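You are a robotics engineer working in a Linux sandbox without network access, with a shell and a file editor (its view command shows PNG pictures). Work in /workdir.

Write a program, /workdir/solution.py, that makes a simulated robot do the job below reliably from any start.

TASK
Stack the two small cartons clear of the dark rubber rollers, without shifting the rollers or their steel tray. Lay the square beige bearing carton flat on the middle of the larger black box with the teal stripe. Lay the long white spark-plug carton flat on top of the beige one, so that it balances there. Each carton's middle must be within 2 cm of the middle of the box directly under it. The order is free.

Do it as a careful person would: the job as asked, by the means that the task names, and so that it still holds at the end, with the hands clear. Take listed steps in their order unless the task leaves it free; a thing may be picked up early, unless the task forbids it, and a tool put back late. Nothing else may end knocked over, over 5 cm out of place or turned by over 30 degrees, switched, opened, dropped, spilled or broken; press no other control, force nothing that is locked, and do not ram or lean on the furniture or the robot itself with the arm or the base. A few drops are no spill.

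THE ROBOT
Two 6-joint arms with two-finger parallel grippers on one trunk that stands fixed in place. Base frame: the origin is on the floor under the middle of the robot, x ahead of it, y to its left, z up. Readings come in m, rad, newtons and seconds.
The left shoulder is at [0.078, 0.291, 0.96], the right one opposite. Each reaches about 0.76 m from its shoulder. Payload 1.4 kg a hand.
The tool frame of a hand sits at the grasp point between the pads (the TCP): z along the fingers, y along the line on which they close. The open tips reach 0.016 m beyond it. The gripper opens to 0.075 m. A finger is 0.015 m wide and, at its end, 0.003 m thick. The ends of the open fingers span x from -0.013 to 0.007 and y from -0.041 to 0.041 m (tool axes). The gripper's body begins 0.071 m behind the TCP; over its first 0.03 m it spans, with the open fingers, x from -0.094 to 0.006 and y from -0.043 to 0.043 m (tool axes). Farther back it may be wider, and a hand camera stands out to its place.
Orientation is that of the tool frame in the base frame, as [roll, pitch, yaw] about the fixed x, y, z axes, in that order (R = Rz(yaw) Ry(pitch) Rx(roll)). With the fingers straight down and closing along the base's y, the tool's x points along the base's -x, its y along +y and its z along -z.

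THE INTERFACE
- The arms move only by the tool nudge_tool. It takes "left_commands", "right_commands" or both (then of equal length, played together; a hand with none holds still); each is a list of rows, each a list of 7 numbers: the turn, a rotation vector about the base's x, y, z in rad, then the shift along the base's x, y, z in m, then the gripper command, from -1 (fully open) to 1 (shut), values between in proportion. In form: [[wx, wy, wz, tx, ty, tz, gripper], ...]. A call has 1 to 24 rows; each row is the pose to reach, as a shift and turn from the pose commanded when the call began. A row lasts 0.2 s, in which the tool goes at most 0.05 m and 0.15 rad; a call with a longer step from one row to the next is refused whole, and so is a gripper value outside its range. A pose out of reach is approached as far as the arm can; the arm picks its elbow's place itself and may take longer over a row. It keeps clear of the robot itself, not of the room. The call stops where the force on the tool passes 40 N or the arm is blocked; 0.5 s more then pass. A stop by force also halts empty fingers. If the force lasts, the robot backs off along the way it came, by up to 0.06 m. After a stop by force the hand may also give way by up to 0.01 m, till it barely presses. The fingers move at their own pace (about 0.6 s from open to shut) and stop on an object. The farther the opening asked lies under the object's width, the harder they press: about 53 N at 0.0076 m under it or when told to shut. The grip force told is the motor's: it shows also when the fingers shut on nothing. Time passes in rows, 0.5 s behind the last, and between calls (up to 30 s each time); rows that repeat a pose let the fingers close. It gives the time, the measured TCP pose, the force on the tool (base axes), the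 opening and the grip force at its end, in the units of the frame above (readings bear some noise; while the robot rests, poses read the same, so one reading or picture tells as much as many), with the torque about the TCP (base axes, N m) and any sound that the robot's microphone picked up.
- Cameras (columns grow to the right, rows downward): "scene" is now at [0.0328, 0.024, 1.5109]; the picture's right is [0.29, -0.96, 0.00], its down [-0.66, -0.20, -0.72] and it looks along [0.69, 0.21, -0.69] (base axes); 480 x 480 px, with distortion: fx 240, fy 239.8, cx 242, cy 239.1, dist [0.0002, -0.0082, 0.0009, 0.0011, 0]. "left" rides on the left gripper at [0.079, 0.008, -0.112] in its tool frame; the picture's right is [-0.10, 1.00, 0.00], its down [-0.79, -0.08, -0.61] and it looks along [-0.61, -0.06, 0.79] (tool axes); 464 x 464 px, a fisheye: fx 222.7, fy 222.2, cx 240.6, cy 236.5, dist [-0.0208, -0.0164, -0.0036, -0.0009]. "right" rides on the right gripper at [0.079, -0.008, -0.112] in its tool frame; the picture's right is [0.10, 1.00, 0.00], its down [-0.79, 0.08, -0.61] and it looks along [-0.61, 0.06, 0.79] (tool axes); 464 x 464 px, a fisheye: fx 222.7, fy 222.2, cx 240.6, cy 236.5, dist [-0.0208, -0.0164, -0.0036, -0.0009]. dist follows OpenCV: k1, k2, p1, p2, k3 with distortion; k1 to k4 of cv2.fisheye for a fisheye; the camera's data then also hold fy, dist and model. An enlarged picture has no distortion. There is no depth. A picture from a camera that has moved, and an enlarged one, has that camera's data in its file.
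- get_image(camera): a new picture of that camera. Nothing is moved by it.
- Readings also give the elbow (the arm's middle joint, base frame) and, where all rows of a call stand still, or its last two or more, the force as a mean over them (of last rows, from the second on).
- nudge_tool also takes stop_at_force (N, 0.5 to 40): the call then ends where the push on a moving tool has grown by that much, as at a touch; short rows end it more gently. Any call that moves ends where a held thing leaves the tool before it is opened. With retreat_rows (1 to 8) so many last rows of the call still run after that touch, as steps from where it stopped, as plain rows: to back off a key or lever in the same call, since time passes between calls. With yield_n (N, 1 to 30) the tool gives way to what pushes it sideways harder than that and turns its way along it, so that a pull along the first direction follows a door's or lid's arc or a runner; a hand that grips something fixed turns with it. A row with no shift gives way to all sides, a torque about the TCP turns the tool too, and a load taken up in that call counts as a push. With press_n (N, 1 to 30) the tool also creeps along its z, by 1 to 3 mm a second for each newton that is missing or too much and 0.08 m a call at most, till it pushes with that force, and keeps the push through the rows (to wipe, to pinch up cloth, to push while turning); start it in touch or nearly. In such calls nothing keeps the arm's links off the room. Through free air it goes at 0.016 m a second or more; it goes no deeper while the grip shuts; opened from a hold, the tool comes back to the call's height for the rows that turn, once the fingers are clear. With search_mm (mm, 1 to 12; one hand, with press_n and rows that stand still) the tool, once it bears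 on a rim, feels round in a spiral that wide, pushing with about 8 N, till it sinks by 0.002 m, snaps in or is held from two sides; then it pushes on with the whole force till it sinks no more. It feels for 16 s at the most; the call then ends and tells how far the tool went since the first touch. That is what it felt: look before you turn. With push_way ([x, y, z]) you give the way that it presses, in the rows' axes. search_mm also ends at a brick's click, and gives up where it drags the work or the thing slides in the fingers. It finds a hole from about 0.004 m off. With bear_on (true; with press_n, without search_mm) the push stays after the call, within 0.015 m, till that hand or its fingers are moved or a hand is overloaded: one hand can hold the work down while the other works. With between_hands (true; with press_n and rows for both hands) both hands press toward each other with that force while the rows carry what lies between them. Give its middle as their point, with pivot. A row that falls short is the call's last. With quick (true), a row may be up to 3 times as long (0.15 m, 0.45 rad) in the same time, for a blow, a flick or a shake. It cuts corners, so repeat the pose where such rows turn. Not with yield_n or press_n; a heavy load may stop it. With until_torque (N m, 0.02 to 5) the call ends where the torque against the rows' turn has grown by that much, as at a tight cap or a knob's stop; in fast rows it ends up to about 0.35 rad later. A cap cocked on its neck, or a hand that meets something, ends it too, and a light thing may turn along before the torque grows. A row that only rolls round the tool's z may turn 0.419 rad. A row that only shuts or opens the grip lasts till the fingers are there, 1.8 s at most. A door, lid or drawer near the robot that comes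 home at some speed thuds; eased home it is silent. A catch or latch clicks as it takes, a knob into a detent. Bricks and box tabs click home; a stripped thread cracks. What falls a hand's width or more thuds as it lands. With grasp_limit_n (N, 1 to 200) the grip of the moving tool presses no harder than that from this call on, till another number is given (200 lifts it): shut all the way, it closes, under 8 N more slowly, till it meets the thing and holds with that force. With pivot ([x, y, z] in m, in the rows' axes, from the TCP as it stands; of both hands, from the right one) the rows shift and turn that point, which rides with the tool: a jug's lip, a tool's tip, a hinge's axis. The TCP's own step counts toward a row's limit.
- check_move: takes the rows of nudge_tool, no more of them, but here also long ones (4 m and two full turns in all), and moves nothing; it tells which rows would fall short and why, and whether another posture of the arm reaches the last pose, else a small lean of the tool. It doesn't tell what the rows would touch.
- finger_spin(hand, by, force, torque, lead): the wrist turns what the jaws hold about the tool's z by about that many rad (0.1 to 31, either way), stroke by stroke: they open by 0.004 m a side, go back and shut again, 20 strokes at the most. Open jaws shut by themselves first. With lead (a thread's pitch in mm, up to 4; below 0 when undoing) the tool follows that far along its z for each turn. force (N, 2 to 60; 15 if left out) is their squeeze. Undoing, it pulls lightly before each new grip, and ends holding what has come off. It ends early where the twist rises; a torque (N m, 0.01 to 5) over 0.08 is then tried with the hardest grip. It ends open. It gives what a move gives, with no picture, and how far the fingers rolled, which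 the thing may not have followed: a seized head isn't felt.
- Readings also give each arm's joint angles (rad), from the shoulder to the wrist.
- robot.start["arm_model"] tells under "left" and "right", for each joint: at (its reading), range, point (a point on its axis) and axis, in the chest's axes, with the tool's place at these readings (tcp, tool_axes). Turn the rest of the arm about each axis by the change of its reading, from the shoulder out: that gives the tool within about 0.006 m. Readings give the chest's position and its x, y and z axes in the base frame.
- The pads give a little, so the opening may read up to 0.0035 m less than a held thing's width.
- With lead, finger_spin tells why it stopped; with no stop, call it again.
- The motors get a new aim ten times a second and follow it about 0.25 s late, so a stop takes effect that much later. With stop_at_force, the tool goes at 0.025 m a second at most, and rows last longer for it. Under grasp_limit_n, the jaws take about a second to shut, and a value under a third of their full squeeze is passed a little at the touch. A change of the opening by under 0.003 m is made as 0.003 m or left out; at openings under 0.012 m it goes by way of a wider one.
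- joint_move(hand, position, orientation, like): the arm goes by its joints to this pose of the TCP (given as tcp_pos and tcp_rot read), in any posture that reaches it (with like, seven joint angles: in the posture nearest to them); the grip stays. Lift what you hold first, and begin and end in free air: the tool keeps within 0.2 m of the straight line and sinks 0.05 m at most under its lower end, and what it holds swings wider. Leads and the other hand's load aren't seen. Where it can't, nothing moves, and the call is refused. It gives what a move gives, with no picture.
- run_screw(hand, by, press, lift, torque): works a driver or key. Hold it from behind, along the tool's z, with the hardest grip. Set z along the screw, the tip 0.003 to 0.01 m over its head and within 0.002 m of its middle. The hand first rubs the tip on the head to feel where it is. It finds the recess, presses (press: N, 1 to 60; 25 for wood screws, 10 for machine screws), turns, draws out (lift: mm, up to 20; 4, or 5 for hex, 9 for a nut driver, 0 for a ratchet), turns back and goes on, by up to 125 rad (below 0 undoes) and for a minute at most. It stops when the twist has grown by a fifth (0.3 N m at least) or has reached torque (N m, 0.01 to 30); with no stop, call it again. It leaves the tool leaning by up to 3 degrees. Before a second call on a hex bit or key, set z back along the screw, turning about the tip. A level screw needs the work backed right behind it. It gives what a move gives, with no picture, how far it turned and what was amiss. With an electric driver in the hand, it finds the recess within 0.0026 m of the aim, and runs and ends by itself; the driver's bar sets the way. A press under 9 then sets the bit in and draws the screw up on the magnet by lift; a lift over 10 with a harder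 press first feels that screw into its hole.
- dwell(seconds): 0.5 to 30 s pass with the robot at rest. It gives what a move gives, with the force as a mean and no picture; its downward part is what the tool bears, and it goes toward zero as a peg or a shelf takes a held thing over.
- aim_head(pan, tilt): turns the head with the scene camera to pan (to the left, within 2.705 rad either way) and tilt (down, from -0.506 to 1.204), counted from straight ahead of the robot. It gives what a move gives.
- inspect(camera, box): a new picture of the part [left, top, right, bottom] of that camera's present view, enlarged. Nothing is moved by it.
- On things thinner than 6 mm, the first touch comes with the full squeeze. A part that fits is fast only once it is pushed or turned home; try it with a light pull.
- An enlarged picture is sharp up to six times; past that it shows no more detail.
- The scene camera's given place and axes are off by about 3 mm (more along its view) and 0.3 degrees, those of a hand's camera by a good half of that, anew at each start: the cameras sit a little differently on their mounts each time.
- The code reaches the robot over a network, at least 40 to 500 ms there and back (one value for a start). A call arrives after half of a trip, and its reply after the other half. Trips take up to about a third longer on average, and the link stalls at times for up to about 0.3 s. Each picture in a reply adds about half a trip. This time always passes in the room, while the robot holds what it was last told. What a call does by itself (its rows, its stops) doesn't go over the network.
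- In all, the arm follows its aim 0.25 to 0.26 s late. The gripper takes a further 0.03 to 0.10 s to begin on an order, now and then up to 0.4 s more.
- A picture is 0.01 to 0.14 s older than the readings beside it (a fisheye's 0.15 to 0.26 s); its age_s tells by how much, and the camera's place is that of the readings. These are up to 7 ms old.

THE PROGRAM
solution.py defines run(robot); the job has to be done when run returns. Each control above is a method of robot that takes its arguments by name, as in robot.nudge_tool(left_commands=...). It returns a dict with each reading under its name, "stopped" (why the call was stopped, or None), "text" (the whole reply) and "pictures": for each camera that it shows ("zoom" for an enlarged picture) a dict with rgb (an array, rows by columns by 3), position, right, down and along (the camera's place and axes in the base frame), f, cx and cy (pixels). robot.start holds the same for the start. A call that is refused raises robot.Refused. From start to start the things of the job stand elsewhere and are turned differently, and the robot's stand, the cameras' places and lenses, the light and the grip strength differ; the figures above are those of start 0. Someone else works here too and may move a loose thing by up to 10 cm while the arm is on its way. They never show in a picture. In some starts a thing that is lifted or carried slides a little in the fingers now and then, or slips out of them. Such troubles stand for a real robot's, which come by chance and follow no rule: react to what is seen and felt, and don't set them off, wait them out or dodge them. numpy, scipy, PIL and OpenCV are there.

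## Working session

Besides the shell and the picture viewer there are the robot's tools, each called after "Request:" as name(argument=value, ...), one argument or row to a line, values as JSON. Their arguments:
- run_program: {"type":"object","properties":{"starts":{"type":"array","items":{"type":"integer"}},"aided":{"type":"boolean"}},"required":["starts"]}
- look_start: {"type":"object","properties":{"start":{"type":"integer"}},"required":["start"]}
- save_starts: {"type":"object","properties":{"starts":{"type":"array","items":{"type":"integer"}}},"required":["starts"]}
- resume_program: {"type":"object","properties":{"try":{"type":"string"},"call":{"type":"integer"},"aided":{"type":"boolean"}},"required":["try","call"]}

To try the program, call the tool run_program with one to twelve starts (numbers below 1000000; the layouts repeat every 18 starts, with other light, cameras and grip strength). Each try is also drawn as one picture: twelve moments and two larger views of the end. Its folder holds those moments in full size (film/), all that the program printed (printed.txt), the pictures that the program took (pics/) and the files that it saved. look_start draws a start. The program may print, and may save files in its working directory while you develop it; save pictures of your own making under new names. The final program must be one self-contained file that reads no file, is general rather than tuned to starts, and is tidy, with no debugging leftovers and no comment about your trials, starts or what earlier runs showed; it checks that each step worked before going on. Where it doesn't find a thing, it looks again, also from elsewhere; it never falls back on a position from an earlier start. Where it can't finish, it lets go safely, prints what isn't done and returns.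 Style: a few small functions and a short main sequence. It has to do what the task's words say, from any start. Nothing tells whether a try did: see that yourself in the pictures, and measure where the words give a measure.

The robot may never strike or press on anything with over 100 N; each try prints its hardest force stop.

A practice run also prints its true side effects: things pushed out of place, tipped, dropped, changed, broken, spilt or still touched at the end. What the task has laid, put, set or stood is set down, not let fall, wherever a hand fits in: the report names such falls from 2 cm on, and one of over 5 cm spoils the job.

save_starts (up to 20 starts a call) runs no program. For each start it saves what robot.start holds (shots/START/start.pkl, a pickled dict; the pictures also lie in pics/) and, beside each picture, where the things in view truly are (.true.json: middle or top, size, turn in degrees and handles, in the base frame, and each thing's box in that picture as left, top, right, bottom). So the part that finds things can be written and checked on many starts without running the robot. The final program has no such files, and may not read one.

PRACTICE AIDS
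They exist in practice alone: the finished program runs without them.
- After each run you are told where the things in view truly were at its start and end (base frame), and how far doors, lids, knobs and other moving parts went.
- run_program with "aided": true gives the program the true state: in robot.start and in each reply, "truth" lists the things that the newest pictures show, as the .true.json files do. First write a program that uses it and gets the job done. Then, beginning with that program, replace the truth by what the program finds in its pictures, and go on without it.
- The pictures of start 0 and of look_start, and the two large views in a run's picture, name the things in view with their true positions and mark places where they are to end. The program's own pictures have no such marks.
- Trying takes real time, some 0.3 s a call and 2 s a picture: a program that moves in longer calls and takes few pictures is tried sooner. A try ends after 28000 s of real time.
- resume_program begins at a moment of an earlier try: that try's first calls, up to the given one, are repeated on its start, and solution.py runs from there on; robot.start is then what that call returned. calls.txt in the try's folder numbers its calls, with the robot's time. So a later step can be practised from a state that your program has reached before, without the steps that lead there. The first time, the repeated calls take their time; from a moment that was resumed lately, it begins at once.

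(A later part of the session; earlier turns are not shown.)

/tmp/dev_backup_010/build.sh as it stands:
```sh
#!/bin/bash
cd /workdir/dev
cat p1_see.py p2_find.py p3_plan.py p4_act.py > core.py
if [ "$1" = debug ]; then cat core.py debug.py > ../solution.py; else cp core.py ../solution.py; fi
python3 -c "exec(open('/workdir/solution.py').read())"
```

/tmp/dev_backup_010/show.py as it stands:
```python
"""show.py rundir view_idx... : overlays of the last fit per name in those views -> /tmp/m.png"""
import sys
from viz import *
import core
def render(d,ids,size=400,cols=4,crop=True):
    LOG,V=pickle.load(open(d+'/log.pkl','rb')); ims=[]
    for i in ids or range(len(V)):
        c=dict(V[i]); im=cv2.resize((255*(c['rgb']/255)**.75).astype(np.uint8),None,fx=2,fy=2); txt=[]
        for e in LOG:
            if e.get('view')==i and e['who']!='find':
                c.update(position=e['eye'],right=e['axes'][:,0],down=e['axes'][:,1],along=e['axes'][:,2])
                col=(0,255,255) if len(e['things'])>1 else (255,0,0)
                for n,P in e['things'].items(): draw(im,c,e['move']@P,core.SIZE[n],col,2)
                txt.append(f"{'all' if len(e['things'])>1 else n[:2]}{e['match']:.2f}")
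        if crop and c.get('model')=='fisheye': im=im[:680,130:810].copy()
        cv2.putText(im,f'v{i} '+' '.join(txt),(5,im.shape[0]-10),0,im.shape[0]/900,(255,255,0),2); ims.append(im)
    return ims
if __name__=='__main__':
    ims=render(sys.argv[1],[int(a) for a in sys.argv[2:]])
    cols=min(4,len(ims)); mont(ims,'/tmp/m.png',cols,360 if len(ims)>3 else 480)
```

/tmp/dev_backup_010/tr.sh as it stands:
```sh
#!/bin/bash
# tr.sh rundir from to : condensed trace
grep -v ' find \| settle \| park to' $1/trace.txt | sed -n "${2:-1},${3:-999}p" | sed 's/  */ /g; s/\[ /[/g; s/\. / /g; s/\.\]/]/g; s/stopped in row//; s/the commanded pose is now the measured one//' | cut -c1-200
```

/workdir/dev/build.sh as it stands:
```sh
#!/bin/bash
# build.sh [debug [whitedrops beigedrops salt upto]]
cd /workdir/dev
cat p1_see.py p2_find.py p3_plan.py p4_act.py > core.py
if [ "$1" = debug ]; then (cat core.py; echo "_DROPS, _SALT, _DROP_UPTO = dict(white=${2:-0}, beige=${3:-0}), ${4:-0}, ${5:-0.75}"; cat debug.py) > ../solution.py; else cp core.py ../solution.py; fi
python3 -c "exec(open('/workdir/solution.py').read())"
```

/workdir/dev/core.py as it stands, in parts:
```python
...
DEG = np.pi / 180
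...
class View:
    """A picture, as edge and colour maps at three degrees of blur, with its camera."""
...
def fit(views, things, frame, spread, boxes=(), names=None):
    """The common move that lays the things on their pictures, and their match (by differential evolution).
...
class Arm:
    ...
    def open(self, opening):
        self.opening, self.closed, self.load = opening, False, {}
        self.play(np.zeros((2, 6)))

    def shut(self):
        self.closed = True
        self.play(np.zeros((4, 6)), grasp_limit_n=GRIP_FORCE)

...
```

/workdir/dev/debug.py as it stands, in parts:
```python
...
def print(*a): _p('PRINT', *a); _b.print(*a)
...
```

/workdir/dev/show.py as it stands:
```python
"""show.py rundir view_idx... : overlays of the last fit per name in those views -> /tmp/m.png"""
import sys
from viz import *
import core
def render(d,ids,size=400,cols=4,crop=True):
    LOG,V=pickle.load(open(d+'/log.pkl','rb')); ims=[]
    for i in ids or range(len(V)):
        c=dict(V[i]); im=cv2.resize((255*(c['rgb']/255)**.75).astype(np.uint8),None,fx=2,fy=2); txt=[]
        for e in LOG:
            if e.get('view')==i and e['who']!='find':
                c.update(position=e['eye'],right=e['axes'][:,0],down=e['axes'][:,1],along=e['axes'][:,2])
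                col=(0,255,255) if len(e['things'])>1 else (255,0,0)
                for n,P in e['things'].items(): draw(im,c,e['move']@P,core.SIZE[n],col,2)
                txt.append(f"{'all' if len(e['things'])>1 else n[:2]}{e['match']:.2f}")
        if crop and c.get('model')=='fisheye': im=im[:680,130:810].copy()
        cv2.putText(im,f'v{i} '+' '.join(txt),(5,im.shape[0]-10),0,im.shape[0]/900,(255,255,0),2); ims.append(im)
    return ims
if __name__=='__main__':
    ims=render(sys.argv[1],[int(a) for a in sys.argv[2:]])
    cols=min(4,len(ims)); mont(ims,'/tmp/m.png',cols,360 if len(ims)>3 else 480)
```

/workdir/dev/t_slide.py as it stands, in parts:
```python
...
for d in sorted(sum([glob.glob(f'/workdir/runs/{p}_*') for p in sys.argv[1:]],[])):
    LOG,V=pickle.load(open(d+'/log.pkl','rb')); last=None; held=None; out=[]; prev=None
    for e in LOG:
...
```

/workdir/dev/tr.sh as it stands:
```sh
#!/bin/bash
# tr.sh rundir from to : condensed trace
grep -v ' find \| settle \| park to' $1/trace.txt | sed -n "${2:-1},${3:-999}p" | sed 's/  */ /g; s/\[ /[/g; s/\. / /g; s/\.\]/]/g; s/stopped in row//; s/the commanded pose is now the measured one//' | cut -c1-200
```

```bash
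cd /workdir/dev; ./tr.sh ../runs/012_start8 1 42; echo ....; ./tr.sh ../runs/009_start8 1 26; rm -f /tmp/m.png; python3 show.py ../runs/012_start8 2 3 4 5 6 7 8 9
```

```text
 truth beari [643 -22 842] 0/20 brake [528 124 820] -15/0 spark [537 -40 850] 0/0
 stack False beige 0.00 white 0.37 loose 0.85
WORLD black [525.5 120.8 820 ] tray [567.9 -41.5 812.5] beige [637 -25.7 845.7] [-91 -1 -22] white [533.6 -43.1 850 ] [180 0 0]
STEP ('left', 'beige', array([525.5, 120.8, 840 ])) black cost 1.9 open 75 rel [84 0 0] left err [0 0 0] [0 0 0] right err [0 0 0] [0 0 0]
 11s #6 l pick to [330 130 1000] hd -14 tl 29 x1 off [-4.6 4.7 -2.3] 1.1 w 75.0 F [-3.1 3 -2.5]
 14s #7 l pick to [598.8 -14.8 960 ] hd -7 tl 53 x1 off [-0.8 -2.4 6.1] 1.1 w 75.0 F [-7 4.9 -1.9]
 truth beari [643 -22 842] 0/20 brake [528 124 820] -15/0 spark [537 -40 850] 0/0
 v2 locate all 0.54 d [-4.3 3.9 1.6] [2.8 -0.1 0.2]
 v2 locate beige 0.68 d [2.4 -2.5 4.1] [-1.3 -0.9 0.5]
 19s #10 l approach to [614.1 -19.3 908.1] hd -7 tl 53 x2 off [0.3 0.9 0.6] 0.4 w 75.0 F [-2.9 1.7 -0.1]
 truth beari [643 -22 842] 0/20 brake [528 124 820] -15/0 spark [537 -40 850] 0/0
 v3 locate beige 0.64 d [-1.8 5.1 1.1] [0.3 -0.3 -0.2]
 24s #14 l approach to [624.3 -22.3 878.1] hd -7 tl 53 x3 off [-0.3 0.4 -0.3] 0.3 w 75.0 F [-5.3 2.1 1.4]
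 truth beari [643 -22 842] 0/20 brake [528 124 820] -15/0 spark [537 -40 850] 0/0
 v4 locate beige 0.62 d [-5.4 2.3 8.1] [-0.6 -3.6 0.5]
 28s #18 l approach to [624.3 -22.3 878.1] hd -7 tl 53 x3 off [-0.3 1.2 0.3] 0.3 w 75.0 F [-7 5 0.5]
 truth beari [643 -22 842] 0/20 brake [528 124 820] -15/0 spark [537 -40 850] 0/0
 v5 locate beige 0.70 d [-3.2 -0.4 4.4] [-0.4 -2 0.5]
 34s #22 l approach to [624.3 -22.3 878.1] hd -7 tl 53 x3 off [-1.1 0.1 -0.8] 0.2 w 75.0 F [-5.4 3.1 1.7]
 truth beari [643 -22 842] 0/20 brake [528 124 820] -15/0 spark [537 -40 850] 0/0
 v6 locate beige 0.70 d [2 -1.8 -4.4] [0.2 -2.8 0.4]
 39s #27 l approach to [632.9 -24.8 853.2] hd -7 tl 53 x4 off [4 -4.8 16 ] 2.2 w 75.0 F [-3.3 1.7 15.4]
 truth beari [686 -16 822] 0/29 brake [528 124 820] -15/0 spark [538 -41 850] 0/0
 v7 locate beige 0.39 d [5.1 8.7 15.8] [-0.7 -2.7 0.6]
 STOPPED  3 (left hand): the arm was blocked (hand on something outside); 
 43s #31 l approach to [632.9 -24.8 853.2] hd -7 tl 53 x3 off [15.4 -12.5 48.6] 6.7 w 75.0 F [-12.4 7.3 2.3]
PRINT Looking again: the left arm was  3 (left hand): the arm was blocked (hand on something outside); .
 truth beari [703 -21 826] 3/38 brake [528 124 820] -15/0 spark [565 -47 850] 0/0
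 stack False beige 0.00 white 0.37 loose 0.86
 58s #38 l hand_views to [330 130 1000] hd -14 tl 29 x1 off [-1.4 0.1 4 ] 0.7 w 75.0 F [-0.9 1.3 1.1]
 60s #39 l hand_views to [564.5 14.5 960 ] hd -14 tl 28 x1 off [-1.8 -0.9 2.5] 0.8 w 75.0 F [-13.3 7.5 -4.1]
 truth beari [703 -21 826] 3/38 brake [528 124 820] -15/0 spark [565 -47 850] 0/0
 v10 locate all 0.50 d [-2.9 -6.7 -26.8] [2.4 11.8 -2.2]
 69s #44 r hand_views to [330 -170 1000] hd 14 tl 29 x1 off [-4 -1.9 1.8] 0.4 w 75.0 F [-2 -1.6 -1.5]
 72s #45 r hand_views to [564.5 -65.5 960 ] hd 14 tl 28 x1 off [1.6 1.4 6 ] 1.9 w 75.0 F [-5.4 -2.5 -1.5]
 truth beari [703 -21 826] 3/38 brake [528 124 820] -15/0 spark [565 -47 850] 0/0
 v11 locate all 0.46 d [-22.8 3 -6.5] [-2.4 -3.8 -0.7]
 TUMBLED v[9, 10, 11] beige 0.65 [696.4 -24.7 825.7] [0.8 44 0.9]
 86s #50 l hand_views to [330 130 1000] hd -14 tl 29 x1 off [-4.7 1.7 -2.3] 0.9 w 75.0 F [-1.5 2.8 -3.1]
 89s #51 l hand_views to [491.2 -10.5 960 ] hd -14 tl 28 x1 off [4.4 1 5.9] 1.3 w 75.0 F [-8.7 7 -3.4]
 truth beari [703 -21 826] 3/38 brake [528 124 820] -15/0 spark [565 -47 850] 0/0
 v12 locate all 0.54 d [0.1 -5.5 -1.1] [0.4 0.4 0.1]
....
 stack False beige 0.00 white 0.37 loose 0.85
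WORLD press [808.4 86 930 ] 0 black [525.6 120.8 820 ] 0 tray [567.9 -41.4 812.5] 0 beige [641.6 -25.9 840.7] 22 white [533.6 -43.1 850 ] 0
STEP ('left', 'beige', array([525.6, 120.8, 840 ])) black left err [0 0 0] [0 0 0] right err [0 0 0] [0 0 0]
 11s #6 l pick to [330 130 1000] hd -14 tl 29 x1 off [-4.5 4.6 -1.7] 0.8 w 75.0 F [-2.6 2 -1.4]
 14s #7 l pick to [594 -19.7 960 ] hd -7 tl 50 x1 off [1.2 -3 8.4] 1.0 w 75.0 F [-4.8 3.6 -1.4]
 truth beari [643 -22 842] 0/20 brake [528 124 820] -15/0 spark [537 -40 850] 0/0
 v2 locate all 0.54 d [-4.5 3.3 1.4] [2.7 -0.1 0.1]
 v2 locate beige 0.66 d [2.7 -3 -0.9] [-1 -1.5 0.7]
 19s #11 l pick to [612.4 -21.8 906.9] hd -7 tl 50 x3 off [-0.6 1 -8 ] 0.8 w 75.0 F [4 -3.5 -0.1]
 truth beari [643 -22 842] 0/20 brake [528 124 820] -15/0 spark [537 -40 850] 0/0
 v3 locate beige 0.67 d [-3.5 5.8 -1.1] [0.4 -0.4 -1 ]
 23s #15 l pick to [622.9 -23.1 876.9] hd -7 tl 50 x3 off [0.2 -0.8 -4 ] 0.3 w 75.0 F [2.1 -1.3 1 ]
 truth beari [643 -22 842] 0/20 brake [528 124 820] -15/0 spark [537 -40 850] 0/0
 v4 locate beige 0.64 d [-1.5 0.1 2.9] [-1.6 -2.3 0.2]
 26s #19 l pick to [631.6 -24.1 851.9] hd -7 tl 50 x3 off [1.3 -0.6 -0.6] 0.5 w 75.0 F [7.8 -4.5 0.3]
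 truth beari [643 -22 842] 0/20 brake [528 124 820] -15/0 spark [537 -40 850] 0/0
 v5 locate beige 0.56 d [-6.1 -0.1 3.6] [0.3 -2.7 0.5]
 30s #23 l pick to [631.6 -24.1 851.9] hd -7 tl 50 x3 off [-0.8 1 -3.3] 0.7 w 75.0 F [3.6 -2.4 0.5]
 truth beari [643 -22 842] 0/20 brake [528 124 820] -15/0 spark [537 -40 850] 0/0
 v6 locate beige 0.59 d [-0.2 0.4 -0.4] [-0.1 -1.3 0.5]
 33s #27 l pick to [631.6 -24.1 851.9] hd -7 tl 50 x3 off [0.8 -0.1 2.3] 0.4 w 75.0 F [6 -3.8 -2.5]
 truth beari [643 -22 842] 0/20 brake [528 124 820] -15/0 spark [537 -40 850] 0/0
 v7 locate beige 0.62 d [-0.4 -0.8 -0.5] [0.8 0.1 1.1]
 shut 0.0546 14.1
 38s #30 l carry to [619.6 -22.2 889.7] hd -5 tl 50 x1 off [1.3 1.4 -1.9] 0.3 w 54.6 F [7.1 -2.2 -0.7]
 truth beari [636 -16 874] -6/20 brake [528 124 820] -15/0 spark [537 -40 850] 0/0
```

View /tmp/m.png

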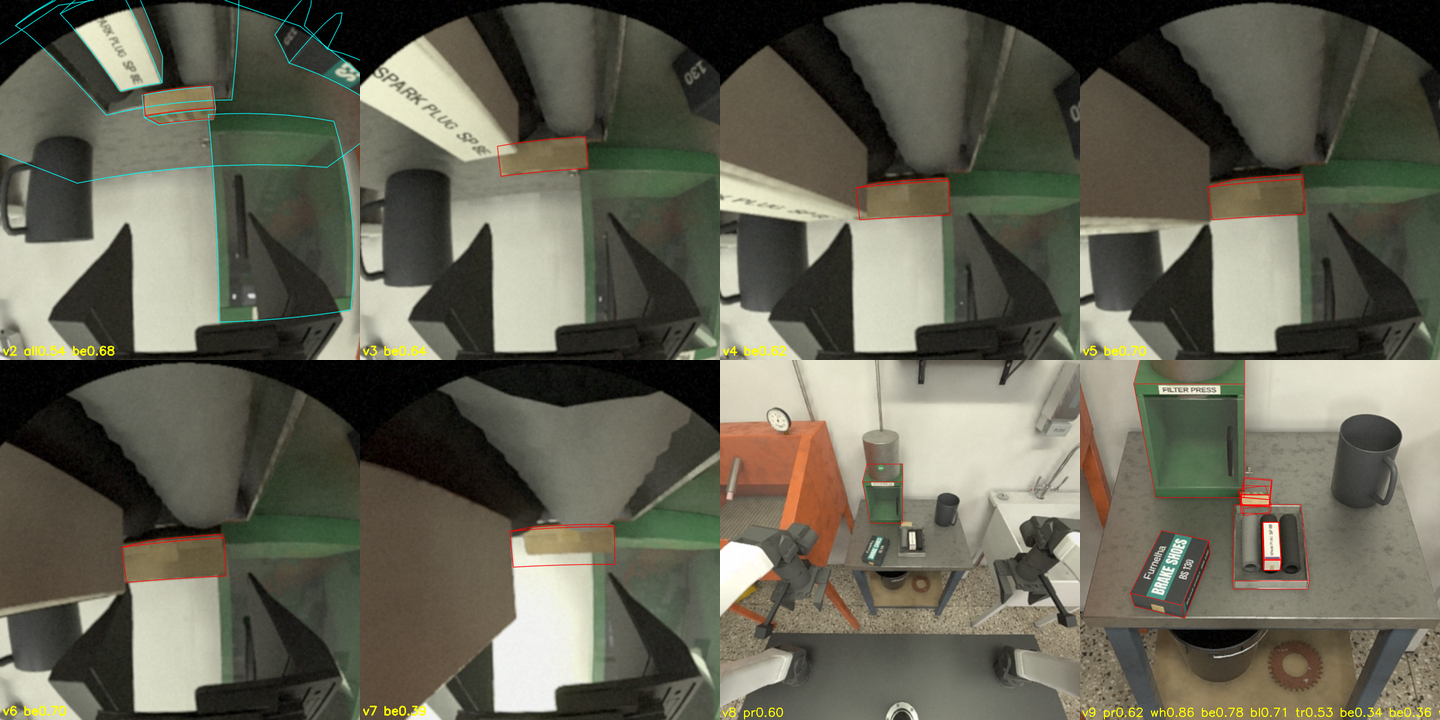

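```bash
cd /workdir/dev; cat > t_drift.py <<'E'
"""replay the looks of each pick: sum of pitch changes by single fits; and the all-fit's opinion at each look"""
import pickle,glob,sys
from core import *
np.set_printoptions(precision=1,suppress=True,linewidth=200)
for d in sys.argv[1:]:
    LOG,V=pickle.load(open(d+'/log.pkl','rb')); acc=np.zeros(3); line=''
    for e in LOG:
        if e['kind']=='call' and 'grasp_limit_n' in e['args']: break
        if e['kind']=='fit' and e['who']=='locate' and len(e['things'])==1:
            acc+=Rotation.from_matrix(e['move'][:3,:3]).as_rotvec()/DEG
            v=View(V[e['view']]); v.eye,v.axes=e['eye'],e['axes']
            seen={n:e['move']@P for n,P in e['every'].items()}
            m,q=fit([v],seen,np.eye(4),np.repeat((.008,.05),3),e['boxes'])
            line+=f" | {acc[1]:.1f} all {q:.2f} {acc+Rotation.from_matrix(m[:3,:3]).as_rotvec()/DEG}"
    print(d.split('/')[-1],line)
E
python3 t_drift.py ../runs/012_start{8,0,1,2,13} ../runs/010_start{14,17,6,1001} ; grep -h WORLD ../runs/012_*/trace.txt | sed 's/  */ /g; s/black.*tray/tray/' | cut -c1-150; grep -h -A1 TUMBLED ../runs/012_*/trace.txt | grep TUMB | head -12
```

```text
012_start8  | -0.9 all 0.54 [-0.  0. -0.] | -1.2 all 0.46 [ 0.1 -0.3 -0.1] | -4.9 all 0.36 [-1.1 -0.2 -0.1] | -6.8 all 0.33 [-1.2 -3.  -2.6] | -9.7 all 0.31 [-4.5 -2.3 -1.1] | -12.4 all 0.23 [-1.2 -9.8  1. ]
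012_start0  | 0.2 all 0.59 [-0. -0. -0.] | -0.6 all 0.49 [ 0.2 -0.7  0.1] | -1.9 all 0.47 [ 0.2 -0.6 -0. ] | -3.3 all 0.43 [ 0.  -0.9 -0.4]
012_start1  | -1.4 all 0.56 [ 0. -0.  0.] | -1.5 all 0.56 [ 0.1 -0.2  0.1] | -1.4 all 0.56 [-0.1 -0.4  0.1] | -2.9 all 0.48 [-0.  -0.4 -0.1] | -4.2 all 0.47 [-0.1 -0.3 -0. ]
012_start2  | -0.6 all 0.58 [0. 0. 0.] | 1.0 all 0.57 [ 0.8  1.7 -1.1] | 0.9 all 0.56 [ 1.   1.4 -1. ] | 0.5 all 0.53 [ 0.8  1.3 -1.2] | 0.5 all 0.52 [ 0.8  1.1 -1.3]
012_start13  | 0.4 all 0.56 [ 0.  0. -0.] | 2.1 all 0.50 [ 0.4  0.2 -0.2] | 2.0 all 0.47 [ 0.3  0.3 -0.1] | 1.6 all 0.44 [ 0.7  0.2 -0.3] | -1.8 all 0.44 [ 0.9  0.2 -0.2]
010_start14  | -0.5 all 0.61 [ 0.  0. -0.] | -1.0 all 0.53 [-0.3 -0.2 -0.1] | -1.6 all 0.50 [-0.2 -0.1 -0.1] | -3.4 all 0.38 [-0.8 -0.4 -0.5] | -2.8 all 0.43 [-0.1 -0.4 -0.3] | -5.2 all 0.46 [ 0.2 -0.1  0.1]
010_start17  | -0.0 all 0.53 [0. 0. 0.] | -0.1 all 0.50 [-0.3 -0.4 -0.1] | -1.2 all 0.46 [-0.4 -0.2 -0.1] | -1.9 all 0.42 [-0.4 -0.4 -0.3] | -4.2 all 0.36 [-3.8 -0.1 -2.9]
010_start6  | 2.3 all 0.52 [-0.  0.  0.] | 1.9 all 0.52 [-0.4  0.3 -0.5] | 1.4 all 0.50 [-0.1  0.2 -0.2] | 1.0 all 0.49 [ 0.1  0.  -0.3]
010_start1001  | 0.6 all 0.57 [0. 0. 0.] | 0.7 all 0.51 [ 0.1  0.  -0.1] | 0.4 all 0.52 [ 0.3  0.1 -0.1] | 0.2 all 0.50 [-0.8 -1.6 -0.6]
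WORLD tray [574.9 -37.9 812.5] beige [649.5 -21.6 840. ] [-180. -21. -0.] white [541.1 -40.1 850. ] [180. 0. 0.]
WORLD tray [574.9 -37.9 812.5] beige [584.4 177.7 850. ] [-179. 0. 0.] white [540.9 -40.1 850. ] [180. 0. 0.]
WORLD tray [574.1 -39.5 812.5] beige [584.5 177.8 850. ] [-179. 0. 0.] white [548.3 56.4 814. ] [-8. 0. 0.]
WORLD tray [574.7 -40.3 812.5] white [583.3 182. 874. ] [-7. 0. 0.] beige [585. 178.2 850. ] [90. 0. 0.]
WORLD tray [574.8 8.6 812.5] beige [649.9 26.3 839.7] [180. -22. 0.] white [541.2 8.8 850. ] [180. 0. 0.]
WORLD tray [574.8 8.6 812.5] beige [617.4 182.6 850. ] [-98. 0. 0.] white [541.3 8.8 850. ] [-0. 0. 0.]
WORLD tray [574.8 9. 812.5] beige [617.3 182.6 850. ] [172. 0. 0.] white [537.2 27.1 845.7] [180. -1. 44.]
WORLD tray [574.8 9. 812.5] white [617.8 184.6 874. ] [0. 0. 0.] beige [617.5 182.9 850. ] [-8. 0. 0.]
WORLD tray [578.4 -93.9 812.5] beige [654.2 -75.5 839.6] [179. -19. 1.] white [544.6 -93.3 850. ] [180. 0. 0.]
WORLD tray [578.3 -94.1 812.5] beige [549.3 88.2 850. ] [-144. 0. 0.] white [544.6 -93.3 850. ] [180. 0. 0.]
WORLD tray [578.3 -93.3 812.5] beige [549.3 88.3 850. ] [-144. 0. 0.] white [549.1 2.1 814. ] [165. 0. 0.]
WORLD tray [578.3 -93.6 812.5] white [551.7 87.4 874. ] [159. 0. 0.] beige [549.8 88.2 850. ] [37. 0. 0.]
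WORLD tray [566.8 -41.5 812.5] beige [641.4 -24.3 840.2] [-180. -20. -0.] white [533.3 -42.4 850. ] [180. 0. 0.]
WORLD tray [566.1 -41.4 812.5] beige [644.6 137.5 850. ] [174. 0. 0.] white [532.7 -42.4 850. ] [-1. 0. 0.]
WORLD tray [566.1 -41.8 812.5] beige [644.6 137.6 850. ] [174. 0. 0.] white [583.1 51.9 826.4] [-24. -10. -30.]
WORLD tray [566.9 -42. 812.5] white [643.5 139. 874. ] [160. 0. 0.] beige [644.7 137.5 850. ] [84. 0. 0.]
WORLD tray [576. -93. 812.5] beige [650.8 -75.6 840.3] [178. -21. 2.] white [542.4 -92.6 850. ] [-0. 0. 0.]
WORLD tray [576. -93.2 812.5] beige [599.2 99.3 850. ] [-149. 0. 0.] white [542.6 -93. 850. ] [-0. 0. 0.]
WORLD tray [576. -93.2 812.5] beige [601.9 157.6 850. ] [-168. 0. 0.] white [542.6 -93.1 850. ] [180. 0. 0.]
WORLD tray [576. -92.8 812.5] beige [601.9 157.6 850. ] [-168. 0. 0.] white [566.1 31.5 814. ] [-179. 0. 0.]
WORLD tray [576. -92.9 812.5] white [599. 164.1 874. ] [-166. 0. 0.] beige [603.8 152.7 850. ] [13. 0. 0.]
WORLD tray [568.3 -39.4 812.5] beige [641.9 -23.4 840.1] [-180. -21. -0.] white [534.3 -41.8 850. ] [180. 0. 0.]
WORLD tray [568.1 -39.4 812.5] beige [578.6 170.3 850. ] [170. 0. 0.] white [534.3 -41.8 850. ] [180. 0. 0.]
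WORLD tray [567.7 -41. 812.5] beige [578.5 170.2 850. ] [-100. 0. 0.] white [540.4 52.1 814. ] [168. 0. 0.]
WORLD tray [567.8 -41. 812.5] beige [578.5 170.2 850. ] [170. 0. 0.] white [540.8 52.3 814. ] [168. 0. 0.]
WORLD tray [567.3 -41. 812.5] white [577.5 172.2 874. ] [-10. 0. 0.] beige [577.8 169.5 850. ] [-6. 0. 0.]
WORLD tray [559.1 11.1 812.5] beige [632.9 28.9 839.8] [180. -22. 0.] white [525.7 11.2 850. ] [180. 0. 0.]
WORLD tray [559.1 11.1 812.5] beige [546. 194.8 850. ] [172. 0. 0.] white [525.7 11.2 850. ] [-0. 0. 0.]
WORLD tray [559.1 11.6 812.5] beige [546.1 194.9 850. ] [172. 0. 0.] white [528.9 114.2 814. ] [-172. 0. 0.]
WORLD tray [559.1 11.5 812.5] white [548.1 198.9 874. ] [170. 0. 0.] beige [546.4 195.1 850. ] [82. 0. 0.]
WORLD tray [567.9 -41.5 812.5] beige [637. -25.7 845.7] [-91. -1. -22.] white [533.6 -43.1 850. ] [180. 0. 0.]
WORLD tray [594.7 -49.2 812.5] beige [695.5 -24.7 826.6] [ 1. 44. 1.] white [560.8 -50.6 850.6] [0. 0. 0.]
WORLD tray [594.6 -49.1 812.5] beige [695.8 -24.9 826.8] [90. -1. 45.] white [560.5 -50.3 850.8] [180. 0. 0.]
WORLD tray [594.5 -49. 812.5] beige [695.4 -24.9 826.7] [90. -1. 44.] white [561.1 -50.7 850.7] [-180. 0. 0.]
WORLD tray [594.5 -49. 812.5] beige [695.7 -24.9 826.4] [91. -0. 44.] white [560.8 -50.7 850.4] [0. 0. 0.]
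WORLD tray [594.6 -49.1 812.5] beige [695.6 -24.9 826.7] [ 1. 44. 1.] white [560.7 -50.5 850.7] [-0. 0. 0.]
WORLD tray [594.6 -49.1 812.5] beige [695.8 -24.9 826.9] [90. -1. 45.] white [560.5 -50.6 850.9] [180. 0. 0.]
WORLD tray [594.6 -49.1 812.5] beige [696. -25. 826.7] [ 1. 45. 1.] white [560.5 -50.4 850.7] [180. 0. 0.]
WORLD tray [594.6 -49.1 812.5] beige [695.6 -24.8 826.4] [90. -0. 44.] white [561. -50.6 850.4] [-180. 0. 0.]
WORLD tray [594.6 -49.1 812.5] beige [695.5 -24.8 826.9] [ 1. 44. 1.] white [560.9 -50.6 850.9] [-0. 0. 0.]
WORLD tray [594.5 -49. 812.5] beige [692.4 -24.7 826.8] [-90. 0. -49.] white [560.5 -50.6 850.8] [180. 0. 0.]
WORLD tray [594.7 -49. 812.5] beige [695.7 -24.9 826.7] [91. -1. 44.] white [560.4 -50.5 850.7] [180. 0. 0.]
WORLD tray [594.5 -49. 812.5] beige [695.7 -24.7 826.4] [ 0. 44. 0.] white [560.7 -50.4 850.4] [180. 0. 0.]
    TUMBLED v[21, 22, 23] white 0.62 [546.8  56.3 815.7] [-8.   1.7 -1.2]
    TUMBLED v[21, 22, 23] white 0.67 [536.6  27.1 846.5] [179.8  -1.2  43.9]
    TUMBLED v[22, 23, 24] white 0.63 [549.5   2.6 813.5] [165.3  -0.7  -2.6]
    TUMBLED v[22, 23, 24] white 0.68 [582.3  51.8 827.4] [-24.5  -9.5 -30.2]
    TUMBLED v[12, 13, 14] beige 0.63 [599.9  99.3 849.3] [-150.     0.2    2.2]
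    TUMBLED v[12, 15, 16] white 0.72 [542.7 -93.2 849.9] [-0.6  0.7 -1.9]
    TUMBLED v[26, 27, 28] white 0.72 [542.9 -93.4 849.7] [179.4  -0.6   2.7]
    TUMBLED v[39, 40, 41] white 0.66 [565.5  31.6 814.3] [-178.6   -1.5   -0.1]
    TUMBLED v[52, 53, 54] white 0.67 [598.8 164.  874.1] [-166.1   -0.2   -0. ]
    TUMBLED v[23, 24, 25] white 0.63 [539.7  51.9 815. ] [167.9  -1.6   2.3]
    TUMBLED v[31, 32, 33] white 0.62 [539.5  51.8 815.6] [168.1  -1.4   2.9]
    TUMBLED v[23, 24] white 0.65 [528.2 114.5 815.2] [-172.4   -2.3   -2.5]
```

```bash
cd /workdir; ls dev; cat dev/build.sh; cat dev/p1_see.py
```

```text
build.sh
core.py
debug.py
drops.pkl
drops.py
kin.py
mkzoom.py
mont.py
old
p1_see.py
p2_find.py
p3_plan.py
p4_act.py
res_beige.pkl
res_white.pkl
show.py
stackview.py
summ.py
t_drift.py
t_drop.py
t_hand.py
t_plan.py
t_scene.py
t_slide.py
t_zoom.py
tr.sh
viz.py
#!/bin/bash
# build.sh [debug [whitedrops beigedrops salt upto]]
cd /workdir/dev
cat p1_see.py p2_find.py p3_plan.py p4_act.py > core.py
if [ "$1" = debug ]; then (cat core.py; echo "_DROPS, _SALT, _DROP_UPTO = dict(white=${2:-0}, beige=${3:-0}), ${4:-0}, ${5:-0.75}"; cat debug.py) > ../solution.py; else cp core.py ../solution.py; fi
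python3 -c "exec(open('/workdir/solution.py').read())"
"""Stack the bearing carton on the black box and the spark-plug carton on the bearing carton.

The things are found by fitting boxes of their sizes to the pictures. Each round surveys the table, plans the
next transfer and carries it out under the hand camera, until a survey shows the finished stack.
Poses are 4x4 matrices in the base frame; lengths are in metres.
"""
from collections import namedtuple
from itertools import product

import cv2
import numpy as np
from numpy.linalg import inv, norm
from scipy.spatial.transform import Rotation

SIZE = {
    "beige": np.array([0.055, 0.055, 0.020]),
    "white": np.array([0.085, 0.028, 0.028]),
    "black": np.array([0.140, 0.090, 0.040]),
    "tray": np.array([0.180, 0.130, 0.025]),
    "press": np.array([0.160, 0.180, 0.260]),
    "table": np.array([0.500, 0.600, 0.030]),
}
BASE = {"beige": "black", "white": "beige"}  # what each carton is to lie on
CARTONS = tuple(BASE)
STRIPE = (-0.0137, 0.018)  # the teal band across the black box's top
ROLLERS, ROLLER_RADIUS = np.array([(0, y, 0.007) for y in (-0.037, 0, 0.037)]), 0.0165  # their middles in the tray
TABLE_TOP = 0.80
# The table's middle and the fixed parts round it (middle, size), counted from the middle of the green press.
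TABLE = (-0.114, -0.122, -0.145)
FIXTURES = (
    ((-0.185, 0.54, 0.07), (0.53, 0.60, 0.52)),  # blast cabinet
    ((-0.47, 0.34, 0.005), (0.04, 0.06, 0.08)),  # its valve
    ((-0.105, -0.065, 0.02), (0.04, 0.02, 0.12)),  # handle of the press
    ((-0.02, -0.34, -0.05), (0.26, 0.17, 0.16)),  # corner with the jug
)
DEG = np.pi / 180
RNG = np.random.default_rng(0)


class Trouble(Exception):
    """A step has not worked."""


# ---------------------------------------------------------------- geometry

def pose(shift=(0, 0, 0), turn=(0, 0, 0)):
    """Pose(s) from shift(s) and rotation vector(s)."""
    shift, turn = np.broadcast_arrays(np.asarray(shift, float), np.asarray(turn, float))
    out = np.zeros(shift.shape[:-1] + (4, 4))
    out[..., :3, :3] = Rotation.from_rotvec(turn.reshape(-1, 3).copy()).as_matrix().reshape(turn.shape + (3,))
    out[..., :3, 3], out[..., 3, 3] = shift, 1
    return out


def apply(poses, points):
    return points @ np.swapaxes(poses[..., :3, :3], -1, -2) + poses[..., None, :3, 3]


def ramp(value, low, high):
    return np.clip((value - low) / (high - low), 0, 1)


def unit(vectors):
    return vectors / norm(vectors, axis=-1, keepdims=True)


def difference(start, goal):
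    """The shift and the rotation vector, in base axes, that lead from one pose to another."""
    return goal[:3, 3] - start[:3, 3], Rotation.from_matrix(goal[:3, :3] @ start[:3, :3].T).as_rotvec()


def between(start, goal, pace):
    """Poses along the straight way from one pose to another, no farther apart than the pace."""
    shift, turn = difference(start, goal)
    share = np.linspace(0, 1, int(max(norm(shift), 0.1 * norm(turn)) / pace) + 2)[:, None]
    return pose(start[:3, 3] + share * shift, share * turn) @ pose(-start[:3, 3]) @ start


def lean(place):
    return np.arccos(min(abs(place[2, 2]), 1))


def levelled(place, middle):
    return pose(middle, (0, 0, np.arctan2(place[1, 0], place[0, 0])))


def alike(name):
    """The turns that leave a box looking the same."""
    cube = pose(turn=Rotation.create_group("O").as_rotvec())
    return cube[norm(abs(SIZE[name] @ cube[:, :3, :3]) - SIZE[name], axis=1) < 1e-6]


def upright(name, place):
    return max(place @ alike(name), key=lambda other: other[2, 2])


def skin(name):
    """Points all over a box, in its frame."""
    return np.array([p for p in product(np.linspace(-1, 1, 5), repeat=3) if max(map(abs, p)) == 1]) * SIZE[name] / 2


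def boxes_of(things, without=()):
    return [(place, SIZE[name]) for name, place in things.items() if name not in without]


def solids(world, without=()):
    """All that the hands have to keep clear of, as boxes with a padding round them: (pose, size, padding)."""
    fixed = [(pose(world["press"][:3, 3] + middle), size) for middle, size in FIXTURES]
    rollers = [(world["tray"] @ pose(middle), (0.11, 0, 0), ROLLER_RADIUS) for middle in ROLLERS]
    return rollers + [(*box, 0) for box in fixed + boxes_of(world, without)]


def distance(points, obstacles):
    """Signed distance from each point to the nearest of the solids."""
    nearest = np.full(points.shape[:-1], np.inf)
    for place, size, padding in obstacles:
        over = abs((points - place[:3, 3]) @ place[:3, :3]) - np.asarray(size) / 2
        nearest = np.minimum(nearest, norm(over.clip(0), axis=-1) + over.max(-1).clip(None, 0) - padding)
    return nearest


def hidden(eye, points, boxes):
    """Which points are behind one of the boxes (pose, size), seen from the eye."""
    out = np.zeros(len(points), bool)
    for place, size in boxes:
        start, ends = apply(inv(place), eye[None]), apply(inv(place), points)
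        cuts = (np.outer((-0.5, 0.5), np.asarray(size) - 0.003)[:, None] - start) / (ends - start + 1e-12)
        enter, leave = cuts.min(0).max(1), cuts.max(0).min(1)
        out |= (enter < leave) & (leave > 0) & (enter < 1)
    return out


def top_of(world, name):
    return world[name][:3, 3] + (0, 0, SIZE[name][2] / 2)


def rests_on(world, name, within):
    """Whether a carton lies flat on top of its base, within that distance of the middle."""
    offset = world[name][:3, 3] - top_of(world, BASE[name])
    return norm(offset[:2]) < within and abs(offset[2] - SIZE[name][2] / 2) < 0.006 and lean(world[name]) < 8 * DEG


# ---------------------------------------------------------------- seeing

SLOPES = 12  # edge maps, one for each direction of a line in the picture
COLOURS = ("beige", "white", "black", "teal", "press", "table", "rubber")


def edge_maps(rgb):
    """For each slope, how clearly a straight edge runs through each pixel (0 to 1)."""
    img = cv2.GaussianBlur(rgb.astype(np.float32), (0, 0), 0.7)
    light = cv2.GaussianBlur(img.mean(2), (0, 0), 5) + 25
    img = cv2.transform(img, np.array([[0.33, 0.33, 0.33], [1, -1, 0], [0.5, 0.5, -1]]))
    dx, dy = (cv2.Sobel(img, -1, *d, scale=1 / 8) for d in ((1, 0), (0, 1)))
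    v, u = np.mgrid[-6:7, -6:7]
    maps = []
    for slope in np.arange(SLOPES) * np.pi / SLOPES:
        c, s = float(np.cos(slope)), float(np.sin(slope))
        line = np.exp(-((u * c + v * s) / 4) ** 2 - ((v * c - u * s) / 0.7) ** 2)
        maps.append(norm(cv2.filter2D(dy * c - dx * s, -1, line / line.sum()), axis=2) / light)
    strongest = cv2.dilate(np.max(maps, 0), np.ones((5, 5)))
    return [(m / (strongest + 0.012)) ** 2 for m in maps]


def colour_maps(rgb):
    """How well each pixel fits each of COLOURS, judged against the picture's own grey."""
    log = np.log(cv2.GaussianBlur(rgb.astype(np.float32), (0, 0), 1) + 8)
    tone = np.dstack([log[..., 0] - log[..., 1], log[..., 1] - log[..., 2], log.mean(2)])
    red, yellow, light = np.moveaxis(tone - np.median(tone[rgb.max(2) > 25], 0), 2, 0)
    teal = ramp(red, -0.15, -0.35) * ramp(yellow, 0.2, 0.08)
    return [
        ramp(yellow, 0.07, 0.17) * ramp(red, -0.08, 0.02) * ramp(red, 0.5, 0.35) * ramp(light, -0.8, 0.2),
        ramp(light, 0.1, 0.75) * ramp(yellow, 0.18, 0.08),
        ramp(light, 0.0, -0.35) * ramp(np.hypot(red, yellow), 0.4, 0.25),
        cv2.morphologyEx(teal, cv2.MORPH_CLOSE, np.ones((13, 13))),
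        ramp(red, -0.1, -0.25) * ramp(yellow, 0.05, 0.2),
        ramp(abs(light), 0.5, 0.25) * ramp(np.hypot(red, yellow), 0.2, 0.1),
        ramp(light, -0.35, -0.65) * ramp(np.hypot(red, yellow), 0.25, 0.15),
    ]


class View:
    """A picture, as edge and colour maps at three degrees of blur, with its camera."""

    def __init__(self, camera, frame=np.eye(4)):
        self.camera, self.eye = camera, apply(frame, np.array([camera["position"]]))[0]
        self.axes = frame[:3, :3] @ np.array([camera[k] for k in ("right", "down", "along")]).T
        self.height, self.width = camera["rgb"].shape[:2]
        edges, colours = edge_maps(camera["rgb"]), colour_maps(camera["rgb"])
        self.levels = []
        for blur in (3, 1, 0):
            wide = [cv2.dilate(m, np.ones((2 * blur + 1,) * 2)) for m in edges] + colours
            maps = [cv2.GaussianBlur(m, (0, 0), blur + 0.3)[1:-1, 1:-1] for m in wide]
            self.levels.append(np.vstack([np.pad(m, 1) for m in maps]).astype(np.float32))

    def project(self, points):
        cam = self.camera
        x, y, z = np.moveaxis(((points - self.eye) @ self.axes).astype(np.float32), -1, 0)
        if cam.get("model") == "fisheye":
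            side = np.hypot(x, y) + 1e-9
            angle = np.arctan2(side, z).clip(0, 1.4)
            scale = angle * np.polyval(np.float32([*cam["dist"][::-1], 1]), angle ** 2) / side
        else:
            scale = 1 / np.maximum(z, 1e-3)
        return np.stack([cam["cx"] + cam["f"] * x * scale, cam["cy"] + cam.get("fy", cam["f"]) * y * scale], -1)

    def shows(self, pixels):
        inside = ((pixels > 4) & (pixels < (self.width - 5, self.height - 5))).all(-1)
        if self.camera.get("model") == "fisheye":
            inside &= norm(pixels - (self.camera["cx"], self.camera["cy"]), axis=-1) < 0.485 * self.width
        return inside

    def match(self, level, marks, poses):
        """How well the marks meet their maps for each of the poses (0 to 1)."""
        points, layers, weights = marks
        pixels = self.project(apply(poses, points))
        u = pixels[..., 0].clip(0, self.width - 1)
        v = pixels[..., 1].clip(0, self.height - 1) + self.height * layers
        return cv2.remap(self.levels[level], u.astype(np.float32), v.astype(np.float32), cv2.INTER_LINEAR) @ weights


def outline(name, eye):
    """Edges (start, end, weight) and coloured spots of a box that face the eye, in the box's frame."""
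    half, axes = SIZE[name] / 2, np.eye(3)
    edges, spots = [], []
    for a, b, c in ((0, 1, 2), (1, 2, 0), (2, 0, 1)):
        for sb, sc in product((-1, 1), repeat=2):
            faces = int(sb * eye[b] > half[b]) + int(sc * eye[c] > half[c])
            middle = (sb * axes[b] + sc * axes[c]) * half
            if faces:
                edges.append((middle - axes[a] * half, middle + axes[a] * half, 1 / faces))
        facing = (abs(eye[a]) - half[a]) / norm(eye) * half[b] * half[c]
        for u, v in product((-0.8, -0.27, 0.27, 0.8), repeat=2):
            if facing > 0:
                spots.append(((np.sign(eye[a]) * axes[a] + u * axes[b] + v * axes[c]) * half, name, facing))
    if name == "black" and eye[2] > half[2]:
        edges += [(np.array([-half[0], y, half[2]]), np.array([half[0], y, half[2]]), 1) for y in STRIPE]
        spots = [s for s in spots if s[0][2] < half[2] or abs(s[0][1]) > 0.02]
        share = sum(s[2] for s in spots) / 16
        spots += [((x, y, half[2]), "teal", share) for x in np.linspace(-0.06, 0.06, 8) for y in (-0.007, 0.011)]
    if name == "tray":
        spots = [((x, y, 0.02), "rubber", 1) for x in (-0.04, -0.015, 0.015, 0.04) for y in (-0.043, -0.03, 0)]
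        spots += [((x, y, -half[2]), "table", 1) for x in (-0.11, 0.12) for y in (-0.08, 0, 0.08)]
        for middle, side in product(ROLLERS, (-1, 1)):
            rim = middle + side * ROLLER_RADIUS * unit(np.cross(axes[0], eye - middle))
            edges.append((rim - 0.06 * axes[0], rim + 0.06 * axes[0], 0.6))
    return edges, spots


def marks_of(view, name, place, boxes=()):
    """Points of a box that the view should show, the map that each should meet, and their weights."""
    edges, spots = outline(name, apply(inv(place), view.eye[None])[0])
    steps = np.linspace(0.08, 0.92, 8)[:, None]
    rim = apply(place, np.vstack([a + steps * (b - a) for a, b, _ in edges]))
    ahead = apply(place, np.vstack([a + (steps + 0.05) * (b - a) for a, b, _ in edges]))
    run = view.project(ahead) - view.project(rim)
    slopes = np.round(np.arctan2(run[:, 1], run[:, 0]) / np.pi * SLOPES) % SLOPES
    along = np.sqrt(norm(run, axis=1) + 1e-6) * np.repeat([e[2] for e in edges], len(steps))
    area = np.array([s[2] for s in spots])
    points = np.vstack([rim, apply(place, np.array([s[0] for s in spots]))])
    layers = np.r_[slopes, [SLOPES + COLOURS.index(s[1]) for s in spots]]
    weights = np.r_[0.7 * along / along.sum(), 0.3 * area / area.sum()]
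    seen = view.shows(view.project(points)) & ~hidden(view.eye, points, boxes)
    return points, layers, weights * seen / max(weights @ seen, 0.4)


def fit(views, things, frame, spread, boxes=(), names=None):
    """The common move that lays the things on their pictures, and their match (by differential evolution).

    spread: how far they may be off, as three shifts along and three turns about the frame's axes.
    boxes: what else may hide them.  names: the things that count, if not all do.
    """
    def moves(z):
        return frame @ pose(z[:, :3] * spread[:3], z[:, 3:] * spread[3:]) @ inv(frame)

    def marks_after(view, move):
        moved = {name: move @ place for name, place in things.items()}
        each = [marks_of(view, name, moved[name], [*boxes, *boxes_of(moved, [name])]) for name in names or things]
        points, layers, weights = (np.concatenate(part) for part in zip(*each))
        return apply(inv(move), points), layers, weights / max(weights.sum(), 1)

    def score(z):
        tried = moves(z)
        return np.mean([view.match(level, its, tried) for view, its in zip(views, marks)], 0) - 0.004 * (z ** 2).sum(1)

    count = 250 if len(names or things) > 1 else 150
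    crowd, best = RNG.normal(size=(count * 10, 6)) * (np.asarray(spread) > 0), np.eye(4)
    for level in range(3):
        marks = [marks_after(view, best) for view in views]
        crowd = crowd[np.argsort(-score(crowd))[:count]]
        scores = score(crowd)
        for _ in range(20):
            leaders = crowd[RNG.choice(np.argsort(-scores)[:count // 4], count)]
            step = leaders - crowd + RNG.permutation(crowd) - RNG.permutation(crowd)
            trial = crowd + RNG.uniform(0.3, 1, (count, 1)) * step
            gain = score(trial) - scores
            crowd[gain > 0], scores = trial[gain > 0], scores + gain.clip(0)
        best = moves(crowd[[scores.argmax()]])[0]
    return best, float(np.mean([view.match(2, marks_after(view, best), best[None]) for view in views]))
```

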